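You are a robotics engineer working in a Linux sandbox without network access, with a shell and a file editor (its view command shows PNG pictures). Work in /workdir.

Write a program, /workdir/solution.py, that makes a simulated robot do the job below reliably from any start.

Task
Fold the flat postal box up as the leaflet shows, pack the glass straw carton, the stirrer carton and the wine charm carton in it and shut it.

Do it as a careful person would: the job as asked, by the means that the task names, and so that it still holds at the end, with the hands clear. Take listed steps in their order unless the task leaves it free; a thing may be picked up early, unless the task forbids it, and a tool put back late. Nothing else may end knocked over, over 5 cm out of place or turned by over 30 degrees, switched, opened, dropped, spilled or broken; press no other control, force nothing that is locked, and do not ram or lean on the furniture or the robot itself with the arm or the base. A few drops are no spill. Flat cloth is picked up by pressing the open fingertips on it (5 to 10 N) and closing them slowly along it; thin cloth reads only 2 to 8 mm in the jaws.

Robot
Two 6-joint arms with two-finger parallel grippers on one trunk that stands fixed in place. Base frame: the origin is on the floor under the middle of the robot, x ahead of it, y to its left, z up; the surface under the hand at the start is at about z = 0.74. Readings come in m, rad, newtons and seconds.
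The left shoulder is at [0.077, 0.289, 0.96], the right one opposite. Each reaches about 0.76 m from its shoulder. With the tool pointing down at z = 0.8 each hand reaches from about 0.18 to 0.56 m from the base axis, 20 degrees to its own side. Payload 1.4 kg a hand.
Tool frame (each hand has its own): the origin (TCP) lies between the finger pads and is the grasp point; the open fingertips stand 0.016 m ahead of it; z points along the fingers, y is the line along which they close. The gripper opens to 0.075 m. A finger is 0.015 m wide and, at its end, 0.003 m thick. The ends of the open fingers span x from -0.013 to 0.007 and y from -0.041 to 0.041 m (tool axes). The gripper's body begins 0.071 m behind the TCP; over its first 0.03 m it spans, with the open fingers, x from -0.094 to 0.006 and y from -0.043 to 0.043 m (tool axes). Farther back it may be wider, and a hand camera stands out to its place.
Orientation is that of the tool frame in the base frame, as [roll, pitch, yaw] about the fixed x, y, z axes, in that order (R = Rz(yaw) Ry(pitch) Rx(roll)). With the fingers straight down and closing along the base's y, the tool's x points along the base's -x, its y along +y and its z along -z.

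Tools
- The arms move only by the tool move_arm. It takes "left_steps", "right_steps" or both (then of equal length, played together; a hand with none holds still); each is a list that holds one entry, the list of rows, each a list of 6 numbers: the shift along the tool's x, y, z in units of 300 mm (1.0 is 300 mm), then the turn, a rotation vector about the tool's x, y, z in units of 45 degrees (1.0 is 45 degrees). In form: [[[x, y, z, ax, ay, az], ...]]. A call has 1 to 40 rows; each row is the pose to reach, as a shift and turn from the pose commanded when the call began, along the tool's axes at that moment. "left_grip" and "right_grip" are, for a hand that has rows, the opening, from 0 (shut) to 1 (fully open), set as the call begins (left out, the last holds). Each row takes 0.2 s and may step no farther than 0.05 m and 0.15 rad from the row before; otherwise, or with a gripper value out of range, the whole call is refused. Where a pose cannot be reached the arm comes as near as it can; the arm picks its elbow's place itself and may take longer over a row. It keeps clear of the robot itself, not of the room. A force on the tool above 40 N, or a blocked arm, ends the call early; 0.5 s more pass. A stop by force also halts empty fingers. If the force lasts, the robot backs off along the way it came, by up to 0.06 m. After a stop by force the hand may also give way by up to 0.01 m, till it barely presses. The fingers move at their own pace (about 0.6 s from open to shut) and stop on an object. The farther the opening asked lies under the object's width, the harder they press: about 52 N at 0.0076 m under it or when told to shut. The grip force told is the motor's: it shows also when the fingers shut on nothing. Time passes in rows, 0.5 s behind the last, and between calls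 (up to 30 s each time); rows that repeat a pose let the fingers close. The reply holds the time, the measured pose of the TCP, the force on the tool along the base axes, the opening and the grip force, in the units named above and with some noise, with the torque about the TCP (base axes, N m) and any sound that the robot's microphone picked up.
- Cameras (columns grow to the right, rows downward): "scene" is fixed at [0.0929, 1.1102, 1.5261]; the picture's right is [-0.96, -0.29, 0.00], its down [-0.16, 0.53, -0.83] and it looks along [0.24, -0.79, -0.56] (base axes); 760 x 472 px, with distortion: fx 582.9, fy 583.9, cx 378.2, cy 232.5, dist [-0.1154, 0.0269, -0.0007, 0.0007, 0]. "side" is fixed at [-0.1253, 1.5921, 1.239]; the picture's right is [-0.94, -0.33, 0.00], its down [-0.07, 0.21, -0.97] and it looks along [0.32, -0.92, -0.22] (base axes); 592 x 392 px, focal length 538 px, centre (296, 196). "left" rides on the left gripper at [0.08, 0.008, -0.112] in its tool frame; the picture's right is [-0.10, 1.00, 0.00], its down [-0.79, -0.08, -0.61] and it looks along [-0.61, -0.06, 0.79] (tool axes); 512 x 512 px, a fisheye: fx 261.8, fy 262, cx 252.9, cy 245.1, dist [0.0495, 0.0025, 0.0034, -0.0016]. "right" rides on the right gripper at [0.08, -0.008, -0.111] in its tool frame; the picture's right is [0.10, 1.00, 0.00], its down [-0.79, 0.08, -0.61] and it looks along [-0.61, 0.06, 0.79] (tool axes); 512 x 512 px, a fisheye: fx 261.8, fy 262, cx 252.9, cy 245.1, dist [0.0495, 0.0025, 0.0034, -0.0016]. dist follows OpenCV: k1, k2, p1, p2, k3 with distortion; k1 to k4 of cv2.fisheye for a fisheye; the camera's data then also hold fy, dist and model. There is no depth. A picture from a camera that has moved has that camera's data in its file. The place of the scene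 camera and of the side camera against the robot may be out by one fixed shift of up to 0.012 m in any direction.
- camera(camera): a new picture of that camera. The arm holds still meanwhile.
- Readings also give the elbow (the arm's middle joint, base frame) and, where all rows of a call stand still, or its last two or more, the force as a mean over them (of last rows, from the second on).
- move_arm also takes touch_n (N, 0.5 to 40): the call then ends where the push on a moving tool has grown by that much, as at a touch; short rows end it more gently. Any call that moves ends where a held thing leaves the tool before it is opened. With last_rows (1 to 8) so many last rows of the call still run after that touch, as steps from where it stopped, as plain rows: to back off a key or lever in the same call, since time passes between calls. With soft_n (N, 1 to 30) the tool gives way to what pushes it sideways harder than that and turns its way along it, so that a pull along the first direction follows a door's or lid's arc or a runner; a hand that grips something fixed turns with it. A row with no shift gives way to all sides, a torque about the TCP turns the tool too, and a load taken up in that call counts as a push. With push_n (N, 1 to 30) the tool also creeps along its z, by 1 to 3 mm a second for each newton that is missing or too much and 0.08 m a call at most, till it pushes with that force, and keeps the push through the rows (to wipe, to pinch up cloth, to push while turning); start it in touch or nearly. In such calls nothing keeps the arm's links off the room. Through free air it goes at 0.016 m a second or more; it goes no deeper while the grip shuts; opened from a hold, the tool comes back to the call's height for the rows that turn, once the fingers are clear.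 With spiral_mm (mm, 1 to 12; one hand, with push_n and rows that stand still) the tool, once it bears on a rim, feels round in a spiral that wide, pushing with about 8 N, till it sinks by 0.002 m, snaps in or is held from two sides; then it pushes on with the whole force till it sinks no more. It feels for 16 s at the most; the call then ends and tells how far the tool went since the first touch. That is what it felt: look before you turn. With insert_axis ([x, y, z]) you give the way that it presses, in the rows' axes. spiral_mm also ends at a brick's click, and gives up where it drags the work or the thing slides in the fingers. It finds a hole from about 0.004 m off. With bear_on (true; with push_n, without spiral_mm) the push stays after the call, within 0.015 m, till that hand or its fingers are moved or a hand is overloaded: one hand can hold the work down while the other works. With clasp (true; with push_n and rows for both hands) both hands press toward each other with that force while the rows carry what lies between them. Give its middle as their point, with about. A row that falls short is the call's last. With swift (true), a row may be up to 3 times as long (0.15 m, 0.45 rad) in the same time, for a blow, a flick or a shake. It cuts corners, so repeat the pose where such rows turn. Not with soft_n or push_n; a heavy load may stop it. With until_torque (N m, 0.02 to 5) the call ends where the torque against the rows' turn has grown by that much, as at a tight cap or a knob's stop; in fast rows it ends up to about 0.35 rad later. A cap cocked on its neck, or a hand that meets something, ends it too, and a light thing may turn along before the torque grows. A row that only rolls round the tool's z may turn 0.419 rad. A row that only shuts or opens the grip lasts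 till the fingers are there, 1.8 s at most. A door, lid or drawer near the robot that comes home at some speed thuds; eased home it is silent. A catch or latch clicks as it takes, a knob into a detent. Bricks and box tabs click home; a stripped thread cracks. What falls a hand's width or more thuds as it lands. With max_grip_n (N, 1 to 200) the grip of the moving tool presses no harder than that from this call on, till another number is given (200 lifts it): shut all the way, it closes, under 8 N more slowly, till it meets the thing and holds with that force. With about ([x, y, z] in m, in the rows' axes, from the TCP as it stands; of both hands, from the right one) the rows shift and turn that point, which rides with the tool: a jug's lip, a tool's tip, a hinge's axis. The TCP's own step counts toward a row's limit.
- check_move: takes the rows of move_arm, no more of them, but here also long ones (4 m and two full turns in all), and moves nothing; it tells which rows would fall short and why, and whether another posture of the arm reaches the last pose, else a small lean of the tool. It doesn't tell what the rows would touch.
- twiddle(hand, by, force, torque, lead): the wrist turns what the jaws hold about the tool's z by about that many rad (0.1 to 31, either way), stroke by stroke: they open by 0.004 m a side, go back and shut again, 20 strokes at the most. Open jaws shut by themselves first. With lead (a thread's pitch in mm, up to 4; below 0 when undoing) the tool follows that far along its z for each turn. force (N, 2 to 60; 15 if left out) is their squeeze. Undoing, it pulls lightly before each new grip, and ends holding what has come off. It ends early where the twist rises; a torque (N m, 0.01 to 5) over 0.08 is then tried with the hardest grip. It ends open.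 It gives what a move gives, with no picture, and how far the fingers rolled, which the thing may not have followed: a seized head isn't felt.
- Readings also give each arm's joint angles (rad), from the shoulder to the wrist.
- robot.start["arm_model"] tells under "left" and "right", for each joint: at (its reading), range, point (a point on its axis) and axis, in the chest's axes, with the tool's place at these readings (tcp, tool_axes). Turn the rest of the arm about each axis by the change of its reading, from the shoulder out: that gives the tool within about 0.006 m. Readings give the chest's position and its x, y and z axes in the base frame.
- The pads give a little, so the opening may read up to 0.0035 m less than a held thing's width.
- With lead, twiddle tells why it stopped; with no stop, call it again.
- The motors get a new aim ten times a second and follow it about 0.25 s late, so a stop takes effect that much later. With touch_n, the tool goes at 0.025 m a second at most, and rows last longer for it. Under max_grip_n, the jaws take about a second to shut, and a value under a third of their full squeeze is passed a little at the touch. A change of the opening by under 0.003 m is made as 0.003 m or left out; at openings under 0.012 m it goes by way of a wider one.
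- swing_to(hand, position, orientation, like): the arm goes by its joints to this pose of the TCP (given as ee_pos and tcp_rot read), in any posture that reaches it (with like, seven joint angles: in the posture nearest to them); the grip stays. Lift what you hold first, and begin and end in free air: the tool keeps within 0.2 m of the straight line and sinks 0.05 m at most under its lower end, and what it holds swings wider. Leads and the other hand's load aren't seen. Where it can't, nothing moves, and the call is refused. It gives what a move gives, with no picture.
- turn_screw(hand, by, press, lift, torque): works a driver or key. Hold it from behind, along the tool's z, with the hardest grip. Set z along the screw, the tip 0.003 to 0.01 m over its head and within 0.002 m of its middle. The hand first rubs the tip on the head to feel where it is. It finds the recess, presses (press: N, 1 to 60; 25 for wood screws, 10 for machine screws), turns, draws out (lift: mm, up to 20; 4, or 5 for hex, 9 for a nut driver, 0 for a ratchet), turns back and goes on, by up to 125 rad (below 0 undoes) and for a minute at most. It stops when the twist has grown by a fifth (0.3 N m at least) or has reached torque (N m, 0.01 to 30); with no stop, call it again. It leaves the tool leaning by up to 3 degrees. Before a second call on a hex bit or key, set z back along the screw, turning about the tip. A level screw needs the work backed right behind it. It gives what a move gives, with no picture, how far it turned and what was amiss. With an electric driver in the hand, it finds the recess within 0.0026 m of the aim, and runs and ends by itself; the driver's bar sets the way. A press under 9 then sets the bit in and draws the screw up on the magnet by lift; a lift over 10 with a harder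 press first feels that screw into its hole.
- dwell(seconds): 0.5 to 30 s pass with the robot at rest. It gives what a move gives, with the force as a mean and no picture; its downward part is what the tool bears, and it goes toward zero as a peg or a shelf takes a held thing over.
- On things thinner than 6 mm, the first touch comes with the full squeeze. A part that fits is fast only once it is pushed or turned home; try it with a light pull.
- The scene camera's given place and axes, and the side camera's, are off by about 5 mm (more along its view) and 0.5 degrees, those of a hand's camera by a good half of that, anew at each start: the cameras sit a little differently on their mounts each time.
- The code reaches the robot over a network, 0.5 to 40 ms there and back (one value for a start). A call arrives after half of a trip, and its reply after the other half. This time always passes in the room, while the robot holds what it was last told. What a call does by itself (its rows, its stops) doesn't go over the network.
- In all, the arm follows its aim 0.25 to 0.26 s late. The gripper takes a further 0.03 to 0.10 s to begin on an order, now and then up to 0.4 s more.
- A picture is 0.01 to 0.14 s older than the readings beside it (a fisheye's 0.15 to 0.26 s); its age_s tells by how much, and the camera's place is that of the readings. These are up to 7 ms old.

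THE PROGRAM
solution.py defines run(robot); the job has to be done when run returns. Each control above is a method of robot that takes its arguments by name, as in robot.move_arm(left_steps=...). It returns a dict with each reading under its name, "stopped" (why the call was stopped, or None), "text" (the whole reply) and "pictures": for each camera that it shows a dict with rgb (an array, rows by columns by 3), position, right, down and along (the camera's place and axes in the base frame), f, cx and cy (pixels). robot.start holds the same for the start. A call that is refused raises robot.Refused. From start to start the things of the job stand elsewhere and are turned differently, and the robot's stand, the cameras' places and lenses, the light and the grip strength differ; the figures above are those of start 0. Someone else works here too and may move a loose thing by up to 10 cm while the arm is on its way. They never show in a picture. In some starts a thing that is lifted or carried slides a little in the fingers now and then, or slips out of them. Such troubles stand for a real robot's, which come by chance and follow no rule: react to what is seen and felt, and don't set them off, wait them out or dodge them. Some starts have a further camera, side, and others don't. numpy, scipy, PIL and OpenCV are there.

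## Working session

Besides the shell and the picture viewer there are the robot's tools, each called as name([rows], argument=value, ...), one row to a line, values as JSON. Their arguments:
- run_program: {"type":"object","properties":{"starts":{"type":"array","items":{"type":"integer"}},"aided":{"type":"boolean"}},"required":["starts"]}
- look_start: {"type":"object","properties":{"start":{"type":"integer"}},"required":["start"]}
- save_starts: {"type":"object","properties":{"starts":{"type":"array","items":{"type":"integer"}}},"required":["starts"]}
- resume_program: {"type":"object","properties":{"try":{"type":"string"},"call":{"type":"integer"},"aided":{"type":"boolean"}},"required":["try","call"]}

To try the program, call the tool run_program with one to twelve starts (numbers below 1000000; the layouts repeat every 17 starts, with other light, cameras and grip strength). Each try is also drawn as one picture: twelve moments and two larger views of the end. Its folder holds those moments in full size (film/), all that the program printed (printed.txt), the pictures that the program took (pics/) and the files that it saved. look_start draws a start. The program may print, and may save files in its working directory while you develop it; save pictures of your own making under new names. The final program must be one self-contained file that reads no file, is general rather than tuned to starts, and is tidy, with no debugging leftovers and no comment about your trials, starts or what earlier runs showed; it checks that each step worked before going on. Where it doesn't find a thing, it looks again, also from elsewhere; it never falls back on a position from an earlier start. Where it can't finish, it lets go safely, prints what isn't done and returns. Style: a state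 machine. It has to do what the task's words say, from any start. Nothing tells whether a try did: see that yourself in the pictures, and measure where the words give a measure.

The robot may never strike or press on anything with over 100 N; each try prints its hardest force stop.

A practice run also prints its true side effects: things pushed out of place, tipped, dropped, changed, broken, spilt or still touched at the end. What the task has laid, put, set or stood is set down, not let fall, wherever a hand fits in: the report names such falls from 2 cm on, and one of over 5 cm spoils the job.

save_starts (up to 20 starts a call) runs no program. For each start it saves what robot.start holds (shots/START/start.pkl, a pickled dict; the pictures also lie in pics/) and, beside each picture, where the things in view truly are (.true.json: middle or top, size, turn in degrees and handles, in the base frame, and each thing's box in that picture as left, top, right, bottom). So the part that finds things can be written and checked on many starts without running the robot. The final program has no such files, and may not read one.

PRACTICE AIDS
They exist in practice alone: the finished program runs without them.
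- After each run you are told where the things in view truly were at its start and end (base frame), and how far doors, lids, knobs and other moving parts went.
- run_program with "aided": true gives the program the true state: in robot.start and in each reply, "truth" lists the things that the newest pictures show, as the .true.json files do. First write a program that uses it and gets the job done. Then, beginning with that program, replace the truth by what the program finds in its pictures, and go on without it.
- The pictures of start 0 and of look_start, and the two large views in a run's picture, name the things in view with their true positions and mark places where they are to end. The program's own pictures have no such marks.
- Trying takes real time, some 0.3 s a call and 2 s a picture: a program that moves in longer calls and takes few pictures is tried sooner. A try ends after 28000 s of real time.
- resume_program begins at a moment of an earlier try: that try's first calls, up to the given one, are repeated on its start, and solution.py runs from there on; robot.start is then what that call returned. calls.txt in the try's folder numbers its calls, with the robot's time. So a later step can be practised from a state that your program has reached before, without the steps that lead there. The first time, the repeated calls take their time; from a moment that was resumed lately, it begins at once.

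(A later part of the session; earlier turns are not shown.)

```bash
cd /workdir/src; cat a_geometry.py b_arm.py c_box.py d_room.py
```

```text
"""Fold a flat postal box, pack three cartons in it and shut it.

The parts, in their order: geometry, the arms, the model of the box, sight, motion,
the planner, the steps that it chooses among, and the state machine that does the job.
Lengths are in metres and forces in newtons; joints are in radians, other angles in degrees.
"""
import re
from collections import Counter, defaultdict, namedtuple
from functools import lru_cache, partial
from itertools import product

import cv2
import numpy as np
from scipy import ndimage
from scipy.spatial.distance import cdist
from scipy.spatial.transform import Rotation

# ======================================================================== geometry

X, Y, UP = np.eye(3)
NOTHING = np.zeros(3)
TABLE = 0.74


class Trouble(Exception):
    """A step cannot go on as it was planned."""


def norm(vectors):
    return np.sqrt(np.square(vectors).sum(-1))


def unit(vectors):
    return vectors / norm(vectors)[..., None]


def cross(a, b):
    a, b = np.asarray(a), np.asarray(b)
    return a[..., [1, 2, 0]] * b[..., [2, 0, 1]] - a[..., [2, 0, 1]] * b[..., [1, 2, 0]]


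def rotation(vector):
    return cv2.Rodrigues(np.array(vector, float))[0]


def rotation_vector(axes):
    return cv2.Rodrigues(np.array(axes))[0].ravel()


def about(axis, degrees):
    return rotation(axis * np.radians(degrees))


def spin(axis, radians):
    """Rotations about the coordinate axis with that number, for an array of angles."""
    i, j = (axis + 1) % 3, (axis + 2) % 3
    axes = np.zeros(np.shape(radians) + (3, 3))
    axes[..., axis, axis] = 1
    axes[..., i, i] = axes[..., j, j] = np.cos(radians)
    axes[..., j, i] = np.sin(radians)
    axes[..., i, j] = -axes[..., j, i]
    return axes


def pose(point, axes=np.eye(3)):
    matrix = np.zeros(np.shape(point)[:-1] + (4, 4))
    matrix[..., :3, :3], matrix[..., :3, 3], matrix[..., 3, 3] = axes, point, 1
    return matrix


def nudge(change):
    """The pose that is given as a shift and a rotation vector."""
    return pose(change[:3], rotation(change[3:]))


def inverse(matrix):
    return np.linalg.inv(matrix)


def apply(matrix, points):
    """Carry one point or a list of points by a pose, or by each of an array of poses."""
    points = np.asarray(points, float)
    origin = matrix[..., :3, 3] if points.ndim == 1 else matrix[..., None, :3, 3]
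    return points @ matrix[..., :3, :3].swapaxes(-1, -2) + origin


def frame(z, x):
    z = unit(z)
    x = unit(x - z * (x @ z))
    return np.column_stack([x, cross(z, x), z])


def on_table(place):
    """The pose of what lies on the table at (x, y, heading)."""
    place = np.asarray(place, float)
    return pose(place * [1, 1, 0] + UP * TABLE, spin(2, np.radians(place[..., 2])))


def azimuth(direction):
    return np.degrees(np.arctan2(direction[1], direction[0]))


def wrap(degrees):
    return (degrees + 180) % 360 - 180


# ======================================================================== the arms

SIDE = {'left': 1, 'right': -1}
OTHER = {'left': 'right', 'right': 'left'}
SHOULDER = {hand: np.array([0.06, 0.3 * side, 0.96]) for hand, side in SIDE.items()}
LIMITS = np.array([[-2.58, -1.535, 0.035, -1.535, 0.035, -2.059],
                   [3.01, 2.059, 3.054, 1.535, 3.106, 2.059]])
UPPER_ARM, FOREARM, WRIST = 0.264, np.array([0.245, 0, 0.06]), 0.074
FLANGE, TOOL = about(Y, 90), np.array([0.044, 0, 0.1663])
TIP = np.array([0, 0, 0.015])
WIDE = 0.075
DOWN = frame(-UP, -X)

STIFFNESS = np.array([80, 80, 80, 11, 10.5, 10])            # N m per rad that the command is ahead
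DRAG = np.array([4.5, 12.5, 9, 8, 8.5, 6]) * 1e-3           # rad by which friction keeps a joint behind
FLEX = np.array([1.5, 0.7, 0.7, 4.3, 2.8, 3]) * 1e-3        # rad per N m that the readings do not show
PLAY = np.array([3.3, 0.6, 0, 0.2, 1.1, 0.4]) * 1e-3        # rad of backlash
MASSES = np.array([1.3, 0.9, 0.45, 0.35, 0.65])

# An arm's faults: the zeros of its joints, then shift and turn of its shoulder and of its camera's mount.
USUAL_FAULTS = np.r_[np.zeros(8), -0.002, -0.002, -0.015, np.zeros(7)]
FAULT_SPREAD = np.r_[8, 14, 10, 33, 26, 30, 9, 3, 3, 4, 5, 2, 3, 2, 3, 5, 5, 5] * 1e-3

Links = namedtuple('Links', 'shoulder elbow wrist centre wrist_axes tool')


def limit_margin(joints):
    return np.minimum(joints - LIMITS[0], LIMITS[1] - joints).min(-1)


def solve_arm(hand, tool):
    """The joints for tool poses, and how far these are from a limit (below 0: out of reach)."""
    side, axes = SIDE[hand], tool[..., :3, :3]
    centre = tool[..., :3, 3] - axes @ TOOL - SHOULDER[hand]
    swing = np.arctan2(centre[..., 1], centre[..., 0])
    local = spin(2, -swing) @ axes @ FLANGE.T
    pitch = (np.arctan2(-local[..., 2, 0], local[..., 0, 0]) + np.pi / 2) % (2 * np.pi) - np.pi / 2
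    yaw = np.arcsin(np.clip(local[..., 1, 0], -1, 1))
    roll = np.arctan2(-local[..., 1, 2], local[..., 1, 1])
    out = norm(centre[..., :2]) - 0.02 - WRIST * np.cos(pitch)
    up = centre[..., 2] + WRIST * np.sin(pitch)
    span, forearm = np.hypot(out, up), norm(FOREARM)
    bend = np.arccos(np.clip((span ** 2 - UPPER_ARM ** 2 - forearm ** 2) / (2 * UPPER_ARM * forearm), -1, 1))
    lift = np.arctan2(out, up) - np.arctan2(forearm * np.sin(bend), UPPER_ARM + forearm * np.cos(bend))
    elbow = bend + np.arctan2(FOREARM[2], FOREARM[0])
    joints = np.stack([-side * swing, lift, elbow, pitch - lift - elbow + np.pi / 2,
                       np.pi / 2 + side * yaw, -side * roll], -1)
    return joints, np.minimum(limit_margin(joints), (UPPER_ARM + forearm - 0.009 - span) * 10)


def links_at(hand, joints):
    side = SIDE[hand]
    swing, lift, elbow, pitch, yaw, roll = np.moveaxis(joints, -1, 0)
    base = spin(2, -side * swing)
    forearm = base @ spin(1, lift + elbow - np.pi / 2)
    wrist_axes = forearm @ spin(1, pitch)
    axes = wrist_axes @ spin(2, side * (yaw - np.pi / 2)) @ spin(0, -side * roll) @ FLANGE
    shoulder = SHOULDER[hand] + base[..., 0] * 0.02
    elbow = shoulder + (base @ spin(1, lift))[..., 2] * UPPER_ARM
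    wrist = elbow + forearm @ FOREARM
    centre = wrist + wrist_axes[..., 0] * WRIST
    return Links(shoulder, elbow, wrist, centre, wrist_axes, pose(centre + axes @ TOOL, axes))


def joint_lines(hand, links):
    """The axes of the six joints, and a point on each."""
    side, level = SIDE[hand], links.wrist_axes[..., 1]
    axes = -side * UP, level, level, level, side * links.wrist_axes[..., 2], -side * links.tool[..., :3, 2]
    points = SHOULDER[hand], links.shoulder, links.elbow, links.wrist, links.centre, links.centre
    return np.stack(np.broadcast_arrays(*axes), -2), np.stack(np.broadcast_arrays(*points), -2)


def jacobian(hand, joints):
    """One row for each joint: the shift and the turn that it gives the tool."""
    links = links_at(hand, joints)
    axes, points = joint_lines(hand, links)
    return np.concatenate([cross(axes, links.tool[..., None, :3, 3] - points), axes], -1)


def weight_torques(hand, joints):
    links = links_at(hand, joints)
    axes, points = joint_lines(hand, links)
    middles = np.vstack([(points[1:4] + points[2:5]) / 2, links.centre + links.tool[:3, 2] * 0.02,
                         apply(links.tool, [-0.038, 0, -0.09])])
    levers = np.array([MASSES[j:] @ (middles[j:] - points[j + 1]) for j in range(5)])
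    return np.r_[0, (cross(levers, -9.81 * UP) * axes[1:]).sum(1)]


def shoulder_fault(hand, faults):
    turn = rotation(faults[9:12])
    return pose(SHOULDER[hand] + faults[6:9] - turn @ SHOULDER[hand], turn)


def true_tool(hand, faults, joints):
    return shoulder_fault(hand, faults) @ links_at(hand, joints + faults[:6]).tool


def _gripper_balls():
    """Rows of x, y, z, radius, and the side to which the ball goes as the jaws open."""
    balls = []
    for z, thickness, belly, count in ((0.013, 0.003, -0.005, 2), (0, 0.005, -0.016, 2), (-0.018, 0.009, -0.031, 3),
                                       (-0.038, 0.016, -0.048, 4), (-0.056, 0.024, -0.05, 3)):
        radius = thickness / 2
        balls += [(x, side * radius, z, radius, side)
                  for x in np.linspace(belly + radius, 0.007 - radius, count) for side in (1, -1)]
    balls += [(x, y, -0.085, 0.019, 0) for x in (-0.078, -0.044, -0.01) for y in (-0.028, 0, 0.028)]
    balls += [(-0.044, 0, -0.12, 0.033, 0), (-0.044, 0, -0.16, 0.036, 0), (0.01, 0, -0.122, 0.012, 0),
              (0.04, 0, -0.122, 0.012, 0), (0.085, 0, -0.118, 0.024, 0)]
    return np.array(balls)


# For keeping clear, an arm is a set of balls: first the fingers, then the rest of the gripper, then the links.
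GRIPPER = _gripper_balls()
FINGERS = np.count_nonzero(GRIPPER[:, 4])
RADII = np.r_[GRIPPER[:, 3], 0.035, 0.036, 0.04, [0.036] * 5, [0.045] * 4]
BULK = np.r_[0:FINGERS:3, FINGERS:len(RADII)]


def gripper_balls(tool, opening):
    return apply(tool, GRIPPER[:, :3] + np.multiply.outer(opening / 2, GRIPPER[:, 4:] * Y))


def arm_balls(hand, joints, opening):
    shoulder, elbow, wrist, centre, wrist_axes, tool = links_at(hand, joints)
    knee = elbow + 0.03 * unit(elbow - (shoulder + wrist) / 2)
    balls = [centre + wrist_axes[..., 2] * 0.05, (wrist + centre) / 2 + wrist_axes[..., 2] * 0.03, wrist]
    balls += [wrist + (knee - wrist) * share for share in np.linspace(0.15, 0.95, 5)]
    balls += [elbow + (shoulder - elbow) * share for share in np.linspace(0, 0.6, 4)]
    return np.concatenate([gripper_balls(tool, opening), np.stack(balls, -2)], -2)


def apart(arms, others):
    """The gap between each arm of `arms` (..., balls, 3) and the nearest of all the `others`."""
    balls, others = arms[..., BULK, :], others[..., BULK, :].reshape(-1, 3)
    gaps = cdist(balls.reshape(-1, 3), others) - np.resize(RADII[BULK], len(others))
    return (gaps.min(1).reshape(balls.shape[:-1]) - RADII[BULK]).min(-1)


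class Way:
    """The tool's point `at` stands at `point`, with the tool's `axes`, and pushes with `force` and `torque`."""

    def __init__(self, point, axes, force=NOTHING, at=TIP, torque=NOTHING):
        self.point, self.axes, self.force, self.at, self.torque = np.array(point, float), axes, force, at, torque

    @property
    def tool(self):
        return pose(self.point - self.axes @ self.at, self.axes)

    @property
    def wrench(self):
        return np.concatenate([self.force, cross(self.axes @ self.at, self.force) + self.torque])

    def within(self, matrix):
        axes = matrix[:3, :3]
        return Way(apply(matrix, self.point), axes @ self.axes, axes @ self.force, self.at, axes @ self.torque)

    def shifted(self, shift=NOTHING):
        """This way, shifted and without its push."""
        return Way(self.point + shift, self.axes, at=self.at)

    def pushing(self, force):
        return Way(self.point, self.axes, force, self.at)

    def adjusted(self, shift, force=NOTHING):
        return Way(self.point + shift, self.axes, self.force + force, self.at, self.torque)

    def withdrawn(self, distance):
        return self.shifted(-self.axes[:, 2] * distance)

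    def toward(self, goal, share):
        point = apply(self.tool, goal.at)
        torque = self.torque + cross(self.point - point, self.force)
        axes = rotation(rotation_vector(goal.axes @ self.axes.T) * share) @ self.axes
        return Way(point + (goal.point - point) * share, axes, self.force + (goal.force - self.force) * share,
                   goal.at, torque + (goal.torque - torque) * share)

    def steps_to(self, goal, step, turn):
        """Ways up to the goal, of which none is far from the last or pushes much harder."""
        ramp = 1 if norm(self.force) < 1.5 and norm(goal.force) < 4.5 else 2.5
        count = max(1, norm(goal.point - apply(self.tool, goal.at)) / step, norm(goal.force - self.force) / ramp,
                    norm(goal.tool[:3, 3] - self.tool[:3, 3]) / 0.03,
                    norm(rotation_vector(goal.axes @ self.axes.T)) / turn)
        count = int(np.ceil(count - 1e-6))
        return [self.toward(goal, (k + 1) / count) for k in range(count)]


def way_of(tool):
    return Way(apply(tool, TIP), tool[:3, :3])


class Arm:
    """Where an arm truly is, and what has to be commanded to bring it somewhere."""

    def __init__(self, hand, reply):
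        self.hand, self.faults = hand, USUAL_FAULTS.copy()
        self.sense, self.grip = np.zeros(6), WIDE
        self.read(reply)
        self.forget_aim()

    def read(self, reply):
        axes = Rotation.from_euler('xyz', reply[self.hand + '_tcp_rot']).as_matrix()
        self.reading = pose(reply[self.hand + '_ee_pos'], axes)
        self.joints = solve_arm(self.hand, self.reading)[0]
        self.opening = reply[self.hand + '_opening']

    def forget_aim(self):
        """Take the readings for the command, as the robot does after a stop."""
        self.command, self.aimed, self.torques, self.adrift = self.reading, self.joints, np.zeros(6), True
        self.way = way_of(self.tool)

    @property
    def bent_joints(self):
        return self.joints + FLEX * (weight_torques(self.hand, self.joints) - self.torques) - PLAY * self.sense

    @property
    def tool(self):
        return true_tool(self.hand, self.faults, self.bent_joints)

    @property
    def point(self):
        """Where the point of the tool that is being steered has got to."""
        return apply(self.tool, self.way.at)

    @property
    def balls(self):
        """The arm as it stands and as it is commanded: the robot keeps the other arm clear of both."""
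        return arm_balls(self.hand, solve_arm(self.hand, np.array([self.way.tool, self.command]))[0], self.opening)

    def aim(self, way, sense=None):
        """The pose to command for a way; it makes up for the arm's faults, friction and give."""
        joints = solve_arm(self.hand, inverse(shoulder_fault(self.hand, self.faults)) @ way.tool)[0] - self.faults[:6]
        self.torques = jacobian(self.hand, joints) @ way.wrench
        joints = joints - FLEX * (weight_torques(self.hand, joints) - self.torques)
        self.sense = np.clip(self.sense + ((joints - self.aimed) / 0.002 if sense is None else sense), -1, 1)
        self.aimed, self.way = joints, way
        return links_at(self.hand, joints + (DRAG + PLAY) * self.sense + self.torques / STIFFNESS).tool


# ======================================================================== the box
# The box's frame lies under the middle of its floor: x points to the lid, y to the left side, z up.
# A panel is given as it lies in the flat blank; its angle counts from there, toward the inside.

CARD = 0.003
Panel = namedtuple('Panel', 'parent crease axis outline')
Hinge = namedtuple('Hinge', 'point outward normal axis')


def _panels():
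    def mirrored(points):
        return [(x, -y) for x, y in points][::-1]

    def whole(half):
        return half + mirrored(half)

    side = [(-0.0732, 0.1015), (0.0732, 0.1015), (0.0732, 0.1548), (-0.0732, 0.1548)]
    back_ear = [(0.0732, 0.1035), (0.132, 0.1035), (0.132, 0.1425), (0.112, 0.1535), (0.0732, 0.1535)]
    front_ear = [(-x, y) for x, y in back_ear][::-1]
    wing = [(0.134, 0.097), (0.266, 0.097), (0.249, 0.142), (0.187, 0.142), (0.171, 0.135), (0.156, 0.125),
            (0.143, 0.112)]
    inner = [(-0.1363, 0.0985), (-0.188, 0.0975), (-0.188, 0.074), (-0.191, 0.072), (-0.191, 0.042), (-0.188, 0.04)]
    table = {
        'floor': (None, (0, 0), X, whole([(0.0766, 0.1015), (-0.0766, 0.1015)])),
        'side_l': ('floor', (0, 0.1015), X, side),
        'side_r': ('floor', (0, -0.1015), -X, mirrored(side)),
        'ear_lf': ('side_l', (-0.0732, 0), Y, front_ear),
        'ear_rf': ('side_r', (-0.0732, 0), Y, mirrored(front_ear)),
        'ear_lb': ('side_l', (0.0732, 0), -Y, back_ear),
        'ear_rb': ('side_r', (0.0732, 0), -Y, mirrored(back_ear)),
        'front': ('floor', (-0.0766, 0), Y, whole([(-0.0766, 0.1025), (-0.1296, 0.1025)])),
        'top': ('front', (-0.1296, 0), Y, whole([(-0.1296, 0.0985), (-0.1363, 0.0985)])),
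        'inner': ('top', (-0.1363, 0), Y, whole(inner)),
        'back': ('floor', (0.0766, 0), -Y, whole([(0.1297, 0.1015), (0.0766, 0.1015)])),
        'lid': ('back', (0.1297, 0), -Y, whole([(0.273, 0.097), (0.1297, 0.097)])),
        'wing_l': ('lid', (0, 0.097), X, wing),
        'wing_r': ('lid', (0, -0.097), -X, mirrored(wing)),
        'flap': ('lid', (0.273, 0), -Y, whole([(0.318, 0.078), (0.273, 0.09)])),
    }
    return {name: Panel(parent, np.array([*crease, CARD / 2]), axis, np.array(outline))
            for name, (parent, crease, axis, outline) in table.items()}


PANELS = _panels()
NUMBER = {name: number for number, name in enumerate(PANELS)}
HINGES = list(PANELS)[1:]
SIDES, WINGS = ('side_l', 'side_r'), ('wing_l', 'wing_r')
EARS = ('ear_lf', 'ear_rf', 'ear_lb', 'ear_rb')
FRONT_WALL = ('front', 'top', 'inner')
PANEL_LOW = np.array([[*panel.outline.min(0), 0] for panel in PANELS.values()])
PANEL_HIGH = np.array([[*panel.outline.max(0), CARD] for panel in PANELS.values()])


def panel_poses(angles):
    """For each panel, the pose that carries it from the flat blank to its place in the box's frame."""
    return _panel_poses(tuple(angles.get(name, 0) for name in HINGES))


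@lru_cache(4000)
def _panel_poses(angles):
    poses = [np.eye(4)]
    for name, angle in zip(HINGES, angles):
        panel = PANELS[name]
        turn = about(panel.axis, angle)
        poses.append(poses[NUMBER[panel.parent]] @ pose(panel.crease - turn @ panel.crease, turn))
    return np.array(poses)


def panel_pose(name, angles):
    return panel_poses(angles)[NUMBER[name]]


def hinge(name, angles):
    """A point of a panel's crease, the way from there to its free edge, its inner normal and its axis."""
    matrix, panel = panel_pose(name, angles), PANELS[name]
    axis, normal = matrix[:3, :3] @ panel.axis, matrix[:3, 2]
    return Hinge(apply(matrix, panel.crease), cross(normal, axis), normal, axis)


def with_children(name):
    return [name] + [member for child in HINGES if PANELS[child].parent == name for member in with_children(child)]


def panel_gaps(points, poses):
    """How far points (..., n, 3) are from each of the panels at poses (..., panels, 4, 4): (..., panels, n)."""
    local = (points[..., None, :, :] - poses[..., None, :3, 3]) @ poses[..., :3, :3]
    beyond = np.maximum(PANEL_LOW[:, None] - local, local - PANEL_HIGH[:, None])
    return norm(np.maximum(beyond, 0)) + np.minimum(beyond.max(-1), 0)


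def outline_points(angles):
    """Points round all the panels, in the box's frame."""
    points = []
    for panel, matrix in zip(PANELS.values(), panel_poses(angles)):
        for a, b in zip(panel.outline, np.roll(panel.outline, -1, 0)):
            line = np.linspace(a, b, int(norm(b - a) / 0.04) + 1, endpoint=False)
            points.append(apply(matrix, np.c_[line, np.zeros(len(line))]))
    points = np.vstack(points)
    return points[np.unique(np.round(points / 0.012), axis=0, return_index=True)[1]]


# ======================================================================== what stands round the box

class Room:
    """How far each place over the table is from the robot's body and from the things on the table."""

    CORNER, CELL, SHAPE = np.array([-0.1, -0.8, TABLE]), 0.01, (110, 170, 32)

    def __init__(self, taken, edge):
        """`taken` marks the cells that things fill; `edge` is the table's near edge, as x = edge[0] * y + edge[1]."""
        cells = self.cells()
        body = (cells[..., 0] < 0.165) & (np.abs(cells[..., 1]) < 0.515) & (np.abs(cells[..., 2] - 0.862) < 0.048)
        self.distances = (ndimage.distance_transform_edt(~(taken | body)) - 0.5) * self.CELL
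        self.edge = edge

    @classmethod
    def cells(cls):
        return cls.CORNER + (np.moveaxis(np.indices(cls.SHAPE), 0, -1) + 0.5) * cls.CELL

    def gaps(self, points):
        index = np.clip(((points - self.CORNER) / self.CELL).astype(int), 0, np.array(self.SHAPE) - 1)
        return self.distances[index[..., 0], index[..., 1], index[..., 2]]

    def behind_edge(self, points):
        return points[..., 0] - np.polyval(self.edge, points[..., 1])
```

```bash
cd /workdir/src; cat e_motion.py f_planner.py
```

```text
# ======================================================================== motion

PARK = {hand: Way([0.33, 0.08 + 0.3 * side, 0.97], DOWN) for hand, side in SIDE.items()}


def rows_between(start, end):
    """Commanded poses from start to end, each within what one row may do."""
    change = inverse(start) @ end
    shift, turn = change[:3, 3], rotation_vector(change[:3, :3])
    count = int(max(norm(shift) / 0.048, norm(turn) / 0.145)) + 1
    return [start @ nudge(np.r_[shift, turn] * (k + 1) / count) for k in range(count)]


def row_of(change):
    return np.r_[change[:3, 3] / 0.3, rotation_vector(change[:3, :3]) / (np.pi / 4)].tolist()


class Hands:
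    """Moves the two arms: round what stands on the table, and against the card with a given force."""

    def __init__(self, robot, scene):
        self.robot, self.scene, self.arms = robot, scene, scene.arms
        self.time, self.heard = robot.start['time'], ''
        self.random = np.random.default_rng(0)

    def __getitem__(self, hand):
        return self.arms[hand]

    def call(self, control, **arguments):
        try:
            reply = getattr(self.robot, control)(**arguments)
        except self.robot.Refused as refusal:
            raise Trouble(f'{control} was refused: {refusal}') from refusal
        self.time = reply['time']
        self.heard += str(reply.get('heard', ''))
        for arm in self.arms.values():
            arm.read(reply)
        return reply

    def wait(self, seconds):
        self.call('dwell', seconds=seconds)

    def move(self, paths, grips=None, step=0.025, turn=0.1, sense=None, **options):
        """Take each hand through its list of ways; `grips` are openings that are set as the move begins."""
        commands = {}
        for hand, ways in paths.items():
            arm, poses = self[hand], [self[hand].command]
            for goal in ways:
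                for way in arm.way.steps_to(goal, step, turn):
                    poses += rows_between(poses[-1], arm.aim(way, sense))
            commands[hand] = poses[1:]
        self.play(commands, grips or {}, options)

    def play(self, commands, grips, options):
        """Send commanded poses to the robot. A panel that leaves the jaws is no reason to stop."""
        while commands:
            count = max(map(len, commands.values()))
            commands = {hand: poses + poses[-1:] * (count - len(poses)) for hand, poses in commands.items()}
            arguments, done = dict(options), min(count, 40)
            for hand, poses in commands.items():
                arguments[hand + '_steps'] = [[row_of(row) for row in inverse(self[hand].command) @ poses[:done]]]
                self[hand].command = poses[done - 1]
                if hand in grips:
                    self[hand].grip = grips[hand]
                    arguments[hand + '_grip'] = grips[hand] / WIDE
            reply, grips = self.call('move_arm', **arguments), {}
            stopped = reply['stopped'] or ''
            if 'left the tool' in stopped and not self.scene.carried:
                done = min(int(re.search(r'row (\d+)', stopped)[1]), done) - 1
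                commands = {hand: commands[hand][done:] if hand in commands else [arm.command]
                            for hand, arm in self.arms.items()}
                for hand, arm in self.arms.items():
                    arm.command, arm.adrift = arm.reading, True
                    commands[hand][:1] = rows_between(arm.reading, commands[hand][0])
                continue
            self.check(reply)
            commands = {hand: poses[done:] for hand, poses in commands.items() if done < count}

    def check(self, reply):
        """Raise Trouble if the call was stopped or an arm fell well short of a row."""
        if reply['stopped']:
            for arm in self.arms.values():
                arm.forget_aim()
            raise Trouble(reply['stopped'])
        for shift, turn in re.findall(r'short by ([\d.]+) m and ([\d.]+) rad', reply['text']):
            for arm in self.arms.values():
                arm.adrift = True
            if float(shift) > 0.02 or float(turn) > 0.12:
                raise Trouble('an arm fell short of its way')

    def grip(self, hand, opening, force=200):
        self.play({hand: [self[hand].command] * 3}, {hand: opening}, {'max_grip_n': force})

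    def settle(self, hand):
        """Give the arm its aim outright, since shifts from an unknown command would keep its error."""
        arm = self[hand]
        command = arm.aim(arm.way)
        like = np.insert(arm.joints, 2, 0).tolist()
        orientation = Rotation.from_matrix(command[:3, :3]).as_euler('xyz').tolist()
        reply = self.call('swing_to', hand=hand, position=command[:3, 3].tolist(), orientation=orientation, like=like)
        arm.command, arm.adrift = command, False
        self.check(reply)

    def route(self, hand, goal, opening):
        """Ways to the goal that keep clear of the box, the other arm and everything else."""
        scene, start = self.scene, self[hand].way
        other, panels = self[OTHER[hand]].balls, scene.box @ panel_poses(scene.angles)

        def clearance(joints):
            balls, radii = arm_balls(hand, joints, opening), RADII
            between_arms = apart(balls, other) - 0.015
            if scene.carried:
                load = apply(links_at(hand, joints).tool, scene.carried.balls)
                balls, radii = np.hstack([balls, load]), np.r_[RADII, [0.015] * load.shape[1]]
            gaps = np.minimum(panel_gaps(balls, panels).min(1), np.minimum(scene.room.gaps(balls), balls[..., 2] - TABLE))
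            return np.minimum((gaps - radii).min(1), between_arms), balls[:, 0]

        def raised(way, shift):
            return np.clip(solve_arm(hand, way.shifted(shift).tool)[0], LIMITS[0] + 0.08, LIMITS[1] - 0.08)

        def detours():
            yield []
            park = raised(PARK[hand], NOTHING)
            for height in (0.05, 0.11, 0.18):
                first, last = raised(start, UP * height), raised(goal, UP * height)
                yield from ([first], [last], [first, last], [first, park, last])
            for k in range(150):
                shifts = self.random.normal([0, 0.04 * SIDE[hand], 0.1], 0.06, (2, 3))
                yield [raised(start, shifts[0])] + [park] * (k % 2) + [raised(goal, shifts[1])]

        ends = solve_arm(hand, np.array([start.tool, goal.tool]))[0]
        end_gaps, end_tips = clearance(ends)
        for detour in detours():
            corners, path = [ends[0], *detour, ends[1]], []
            for a, b in zip(corners, corners[1:]):
                count = int(np.abs((b - a) * [1.5, 1.5, 1.3, 1, 1, 0.6]).max() / 0.07) + 1
                path += list(np.linspace(a, b, count + 1)[1:])
            gaps, tips = clearance(np.array(path))
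            needed = np.minimum(0.022, (end_gaps + 0.2 * cdist(tips, end_tips)).min(1)) - 0.003
            if (gaps >= needed).all():
                tools = links_at(hand, np.array(path)).tool
                return [Way(apply(tool, goal.at), tool[:3, :3], at=goal.at) for tool in tools]
        raise Trouble(f'there is no free way for the {hand} arm')

    def travel(self, hand, goal, opening=None):
        arm = self[hand]
        if opening is not None and opening < arm.grip:
            self.grip(hand, opening)
        grips = {} if opening in (None, arm.grip) else {hand: opening}
        ways = self.route(hand, goal, max(arm.opening, opening or 0))
        self.move({hand: ways}, grips, step=0.04, turn=0.14)
        if arm.adrift:
            self.settle(hand)

    def park(self, hand):
        if norm(self[hand].way.tool - PARK[hand].tool).max() > 0.002:
            self.travel(hand, PARK[hand])

    def press(self, hand, way):
        """Come down on a way from above, gently, and then push with its force."""
        above = [way.shifted(UP * height) for height in (0.012, 0.005, 0.001)]
        self.move({hand: above + [way.pushing(-UP * 3), way]})

    def lift(self, hand, height=0.06):
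        way = self[hand].way.shifted()
        self.move({hand: [way, way, way.shifted(UP * height)]})

    def follow(self, hand, stops, leeway, step=0.008):
        """Go through the stops, and make up for the arm's give by up to `leeway` along each of the box's axes."""
        arm, axes, ahead = self[hand], self.scene.box[:3, :3], np.zeros(3)
        for stop in stops:
            most = np.array(leeway(stop))
            for attempt in range(5):
                ahead = np.clip(ahead, -most, most)
                grips = {} if stop.opening == arm.grip else {hand: stop.opening}
                self.move({hand: [stop.way.adjusted(axes @ ahead)]}, grips, step=step)
                error = (arm.point - stop.way.point) @ axes
                ahead -= 0.7 * error
                if norm(error[most > 0.01]) < 0.004 + 0.001 * attempt:
                    break

    def push_round(self, hand, stops, name, step=0.006, keep=0.6, most=8):
        """Turn a panel through the stops, in steps from where the hand has got to, with the force that it takes.

        Returns whether the hand came to the end without slipping off.
        """
        arm, ways = self[hand], [stop.way for stop in stops]
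        normals = [self.scene.box[:3, :3] @ hinge(name, stop.angles).normal for stop in stops]
        marks = np.cumsum([0] + [norm(b.point - apply(a.tool, b.at)) for a, b in zip(ways, ways[1:])])
        end = marks[-1]

        def place(distance):
            position = np.interp(distance, marks, np.arange(len(ways)))
            i = min(int(position), len(ways) - 2)
            share = position - i
            return ways[i].toward(ways[i + 1], share), unit(normals[i] * (1 - share) + normals[i + 1] * share)

        aim, extra, offset = 0, 0, NOTHING
        for count in range(int(end / step * 1.6) + 12):
            way, normal = place(aim)
            before, after = place(min(aim, end - 0.002) - 0.004)[0], place(aim + 0.002)[0]
            tangent = unit(after.point - apply(before.tool, after.at))
            sense = (solve_arm(hand, after.tool)[0] - solve_arm(hand, before.tool)[0]) / 0.002 if count else None
            self.move({hand: [way.adjusted(offset, normal * extra)]}, step=step * 1.5, sense=sense)
            lag = (way.point - arm.point) @ tangent
            aside = arm.point - way.point + lag * tangent
            if norm(aside) > 0.016 or lag < -0.025:
                return False
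            if aim == end and lag < 0.003:
                return True
            if count:
                stiffness = 1 / ((jacobian(hand, arm.joints)[:, :3] @ normal) ** 2 / STIFFNESS).sum()
                extra = np.clip(extra + 0.6 * max(200, stiffness) * lag, -3, most)
            offset, aim = aside * keep, min(max(aim - lag, 0) + step, end)
        return False


# ======================================================================== the planner
# A step offers each hand many options, as stops in the box's frame. The planner picks those that
# the arms reach and that leave the most room, and finds a better place for the box if there are none.

Stop = namedtuple('Stop', 'phase way opening angles')
Option = namedtuple('Option', 'merit touch stops detail', defaults=[None])
Fits = namedtuple('Fits', 'numbers merits rooms shares balls')
Plan = namedtuple('Plan', 'score worker holder')
LEAST_ROOM, AMPLE_ROOM = 0.003, 0.02
THINGS = 'things'


def rating(merits, rooms):
    return np.where(rooms > LEAST_ROOM, merits + np.minimum(rooms / AMPLE_ROOM, 1), -np.inf)


class Stance:
    """An option that a hand has taken up; `share` is the part of the forces that the arm is strong enough for."""

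    def __init__(self, hand, option, share):
        self.hand, self.option, self.share = hand, option, share

    def path(self, scene):
        """The stops by their phase, for the box as it is now."""
        path = defaultdict(list)
        for stop in self.option.stops(scene.angles):
            way = stop.way.adjusted(NOTHING, stop.way.force * (self.share - 1)).within(scene.box)
            path[stop.phase].append(stop._replace(way=way))
        return path


def ways_of(*phases):
    return [stop.way for stops in phases for stop in stops]


class Choices:
    """The options of one hand in which its gripper clears the box, as arrays over option and stop."""

    def __init__(self, options, angles, presses=False):
        paths = [list(option.stops(angles)) for option in options]

        def table(value):
            return np.array([[value(stop) for stop in path] for path in paths])

        tools, openings = table(lambda stop: stop.way.tool), table(lambda stop: stop.opening)
        poses, wrenches = table(lambda stop: panel_poses(stop.angles)), table(lambda stop: stop.way.wrench)
        balls = gripper_balls(tools, openings)
        gaps = panel_gaps(balls.astype(np.float32), poses.astype(np.float32)).min(1) - GRIPPER[:, 3]
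        touched = np.array([[name in option.touch for name in PANELS] for option in options])
        gaps[..., :FINGERS] += np.where(touched, 1, 0.004)[..., None]
        rooms = np.minimum(gaps.min((1, 2)), (balls[..., 2] - GRIPPER[:, 3])[..., FINGERS:].min((1, 2)))
        kept = np.flatnonzero(rooms > LEAST_ROOM)
        self.options, self.presses = [options[number] for number in kept], presses
        self.merits, self.rooms = np.array([option.merit for option in self.options]), rooms[kept]
        self.tools, self.openings, self.poses, self.wrenches = tools[kept], openings[kept], poses[kept], wrenches[kept]
        self.together = np.array([stop.phase not in ('above', 'alone') for stop in paths[0]])
        self.among_things = THINGS in options[0].touch

    def hopes(self, hand, boxes):
        """For poses of the box, a rating that no option passes there."""
        stops = np.unique(np.linspace(0, self.together.sum() - 1, 4).astype(int))
        margins = solve_arm(hand, boxes[:, None, None] @ self.tools[:, self.together][:, stops])[1].min(2)
        return rating(self.merits, np.minimum(self.rooms, 0.1 * margins)).max(1, initial=-np.inf)

    def fits(self, hand, box, room, most):
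        """The best options with the box at that pose, the very best first."""
        joints, margins = solve_arm(hand, box @ self.tools)
        numbers = np.flatnonzero(0.1 * margins.min(1) > LEAST_ROOM)
        joints, merits, shares = joints[numbers], self.merits[numbers], np.ones(len(numbers))
        wrenches = self.wrenches[numbers] @ np.kron(np.eye(2), box[:3, :3].T)
        jacobians = jacobian(hand, joints)
        gives = (jacobians @ wrenches[..., None])[..., 0] / STIFFNESS
        if self.presses:
            shares = np.minimum(1, 0.1 / norm(gives[:, 1, None] @ jacobians[:, 1, :, :3])[:, 0])
            merits = merits + 2 * (shares - 1)
        loaded = joints + gives * shares[:, None, None]
        rooms = np.minimum(self.rooms[numbers], 0.1 * np.minimum(margins[numbers], limit_margin(loaded)).min(1))
        best = np.argsort(-rating(merits, rooms))[:most]
        numbers, joints, loaded = numbers[best], joints[best], loaded[best]

        balls = arm_balls(hand, joints, self.openings[numbers])
        links = slice(len(GRIPPER), len(GRIPPER) + 3)
        around = room.gaps(balls) - RADII
        around[..., :FINGERS] += 1 if self.among_things else 0.004
        beyond_edge = np.where(balls[..., 0, 2] < TABLE + 0.008, room.behind_edge(balls[..., 0, :]), 1)
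        to_panels = panel_gaps(balls[..., links, :], box @ self.poses[numbers]).min(2) - RADII[links]
        over_table = (balls[..., 2] - RADII - TABLE)[..., FINGERS:]
        rooms = np.min([rooms[best], beyond_edge.min(1)] + [g.min((1, 2)) for g in (around, to_panels, over_table)], 0)

        hardest = norm(self.wrenches[..., :3]).sum(0).argmax()
        pushing = arm_balls(hand, loaded[:, [hardest]], self.openings[numbers][:, [hardest]])
        balls = np.concatenate([balls[:, self.together], pushing], 1)
        ratings = rating(merits[best], rooms)
        order = np.argsort(-ratings)[:np.isfinite(ratings).sum()]
        return Fits(numbers[order], merits[best][order], rooms[order], shares[best][order], balls[order])

    def stance(self, hand, fits, index):
        return Stance(hand, self.options[fits.numbers[index]], fits.shares[index])


class Step:
    """The choices of the working hand and of the one that holds the box, and the place that suits them best."""

    def __init__(self, work, hold=None, home=None, hands=tuple(SIDE), in_line=0):
        self.work, self.hold, self.home, self.hands, self.in_line = work, hold, home, hands, in_line

    def hopes(self, boxes):
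        return np.max([self.work.hopes(hand, boxes) + (self.hold.hopes(OTHER[hand], boxes) if self.hold else 1)
                       for hand in self.hands], 0)

    def plan(self, box, room, least=-np.inf):
        """The best plan that scores more than `least`, or None."""
        best = None
        for hand in self.hands:
            workers = self.work.fits(hand, box, room, 40)
            if len(workers.numbers):
                plans = self.pairs(hand, workers, box, room, least) if self.hold else self.alone(hand, workers)
                for plan in plans:
                    if plan.score > least:
                        best, least = plan, plan.score
        return best

    def alone(self, hand, workers):
        yield Plan(rating(workers.merits, workers.rooms)[0] + 1, self.work.stance(hand, workers, 0), None)

    def pairs(self, hand, workers, box, room, least):
        """Ever better plans in which the other hand holds the box, clear of the working one."""
        holders = self.hold.fits(OTHER[hand], box, room, 300)
        hopes, sideways = rating(holders.merits, holders.rooms), self.hold.tools[holders.numbers, 1, 1, 3]
        for index, score in enumerate(rating(workers.merits, workers.rooms)):
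            offsets = self.in_line * np.abs(sideways - self.work.tools[workers.numbers[index], -1, 1, 3])
            for first in range(0, len(hopes), 20):
                if score + hopes[first] <= least:
                    break
                part = slice(first, first + 20)
                spare = apart(holders.balls[part], workers.balls[index, ::-2]).min(1) - 0.02
                scores = score + rating(holders.merits[part], np.minimum(holders.rooms[part], spare)) - offsets[part]
                if scores.max() > least:
                    least = scores.max()
                    yield Plan(least, self.work.stance(hand, workers, index),
                               self.hold.stance(OTHER[hand], holders, first + scores.argmax()))


def place_of(box):
    return np.array([box[0, 3], box[1, 3], azimuth(box[:3, 0])])


def places_between(start, goals, count=25):
    change = goals - start
    change[..., 2] = wrap(change[..., 2])
    return start + change[..., None, :] * np.linspace(0, 1, count)[:, None]


def effort(start, goals):
    """How far the outer parts of the box have to go between places."""
    return np.hypot(norm((goals - start)[..., :2]), np.radians(wrap((goals - start)[..., 2])) * 0.2)


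class Ground:
    """The places to which the box can be slid."""

    def __init__(self, scene):
        self.room, self.outline, self.here = scene.room, outline_points(scene.angles), place_of(scene.box)
        self.margin = min(0.02, self.clearance(self.here) - 0.003)

    def clearance(self, places):
        boxes = on_table(places)
        floor = apply(boxes, np.c_[PANELS['floor'].outline, np.zeros(4)])
        return np.minimum(self.room.gaps(apply(boxes, self.outline)).min(-1), self.room.behind_edge(floor).min(-1))

    def stations(self, home):
        """Free places round `home`, the nearest first."""
        shifts = product(np.arange(-8, 9) * 0.025, np.arange(-14, 9) * 0.025, np.arange(-180, 180, 12))
        places = np.array(list(shifts)) + home
        places = places[self.clearance(places) > 0.02]
        return places[np.argsort(effort(home, places))]

    def path_to(self, goal):
        """Places on a free way to the goal, straight or round one corner; None if there is no such way."""
        corners = np.vstack([(self.here + places_between(self.here, goal)[-1]) / 2, self.stations(goal)])
        corners = corners[np.argsort(effort(self.here, corners) + effort(goal, corners), kind='stable')]
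        for some in np.array_split(corners[:3000], 30):
            paths = np.hstack([places_between(self.here, some, 15), places_between(goal, some, 15)[:, -2::-1]])
            free = self.clearance(paths).min(1) > self.margin
            if free.any():
                return paths[free.argmax()]
        return None


def better_place(step, scene, least):
    """The way to a place where the step scores more than `least`, after a charge for being far from its home."""
    ground, best = Ground(scene), None
    places = ground.stations(step.home)
    for some in np.array_split(places[:1500], 10):
        charges = 4 * effort(step.home, some)
        hopes = step.hopes(on_table(some)) - charges if len(some) else []
        for index in np.argsort(hopes)[::-1][:8]:
            plan = hopes[index] > least and step.plan(on_table(some[index]), scene.room, least + charges[index])
            path = ground.path_to(some[index]) if plan else None
            if path is not None:
                best, least = path, plan.score - charges[index] + 0.05
        if best is not None and least > 1 - charges.max():
            break
    return best


def best_slide(choices, places, scene):
    """The grip in which one hand takes the box farthest along the places, and the places that it gets to."""
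    slides = []
    for hand in SIDE:
        fits = choices.fits(hand, scene.box, scene.room, 20)
        for index, number in enumerate(fits.numbers):
            joints, margins = solve_arm(hand, on_table(places)[:, None] @ choices.tools[number])
            gaps = (scene.room.gaps(arm_balls(hand, joints, choices.openings[number])) - RADII).min(-1)
            rooms = np.minimum.accumulate(np.minimum(0.1 * margins, gaps).min(1))
            count = np.count_nonzero(rooms > 2 * LEAST_ROOM)
            if count > 2:
                score = 6 * count / len(places) + rating(fits.merits[index], min(fits.rooms[index], rooms[count - 1]))
                slides.append((score, choices.stance(hand, fits, index), places[:count]))
    if not slides:
        raise Trouble('no hand can slide the box')
    return max(slides, key=lambda slide: slide[0])[1:]
```

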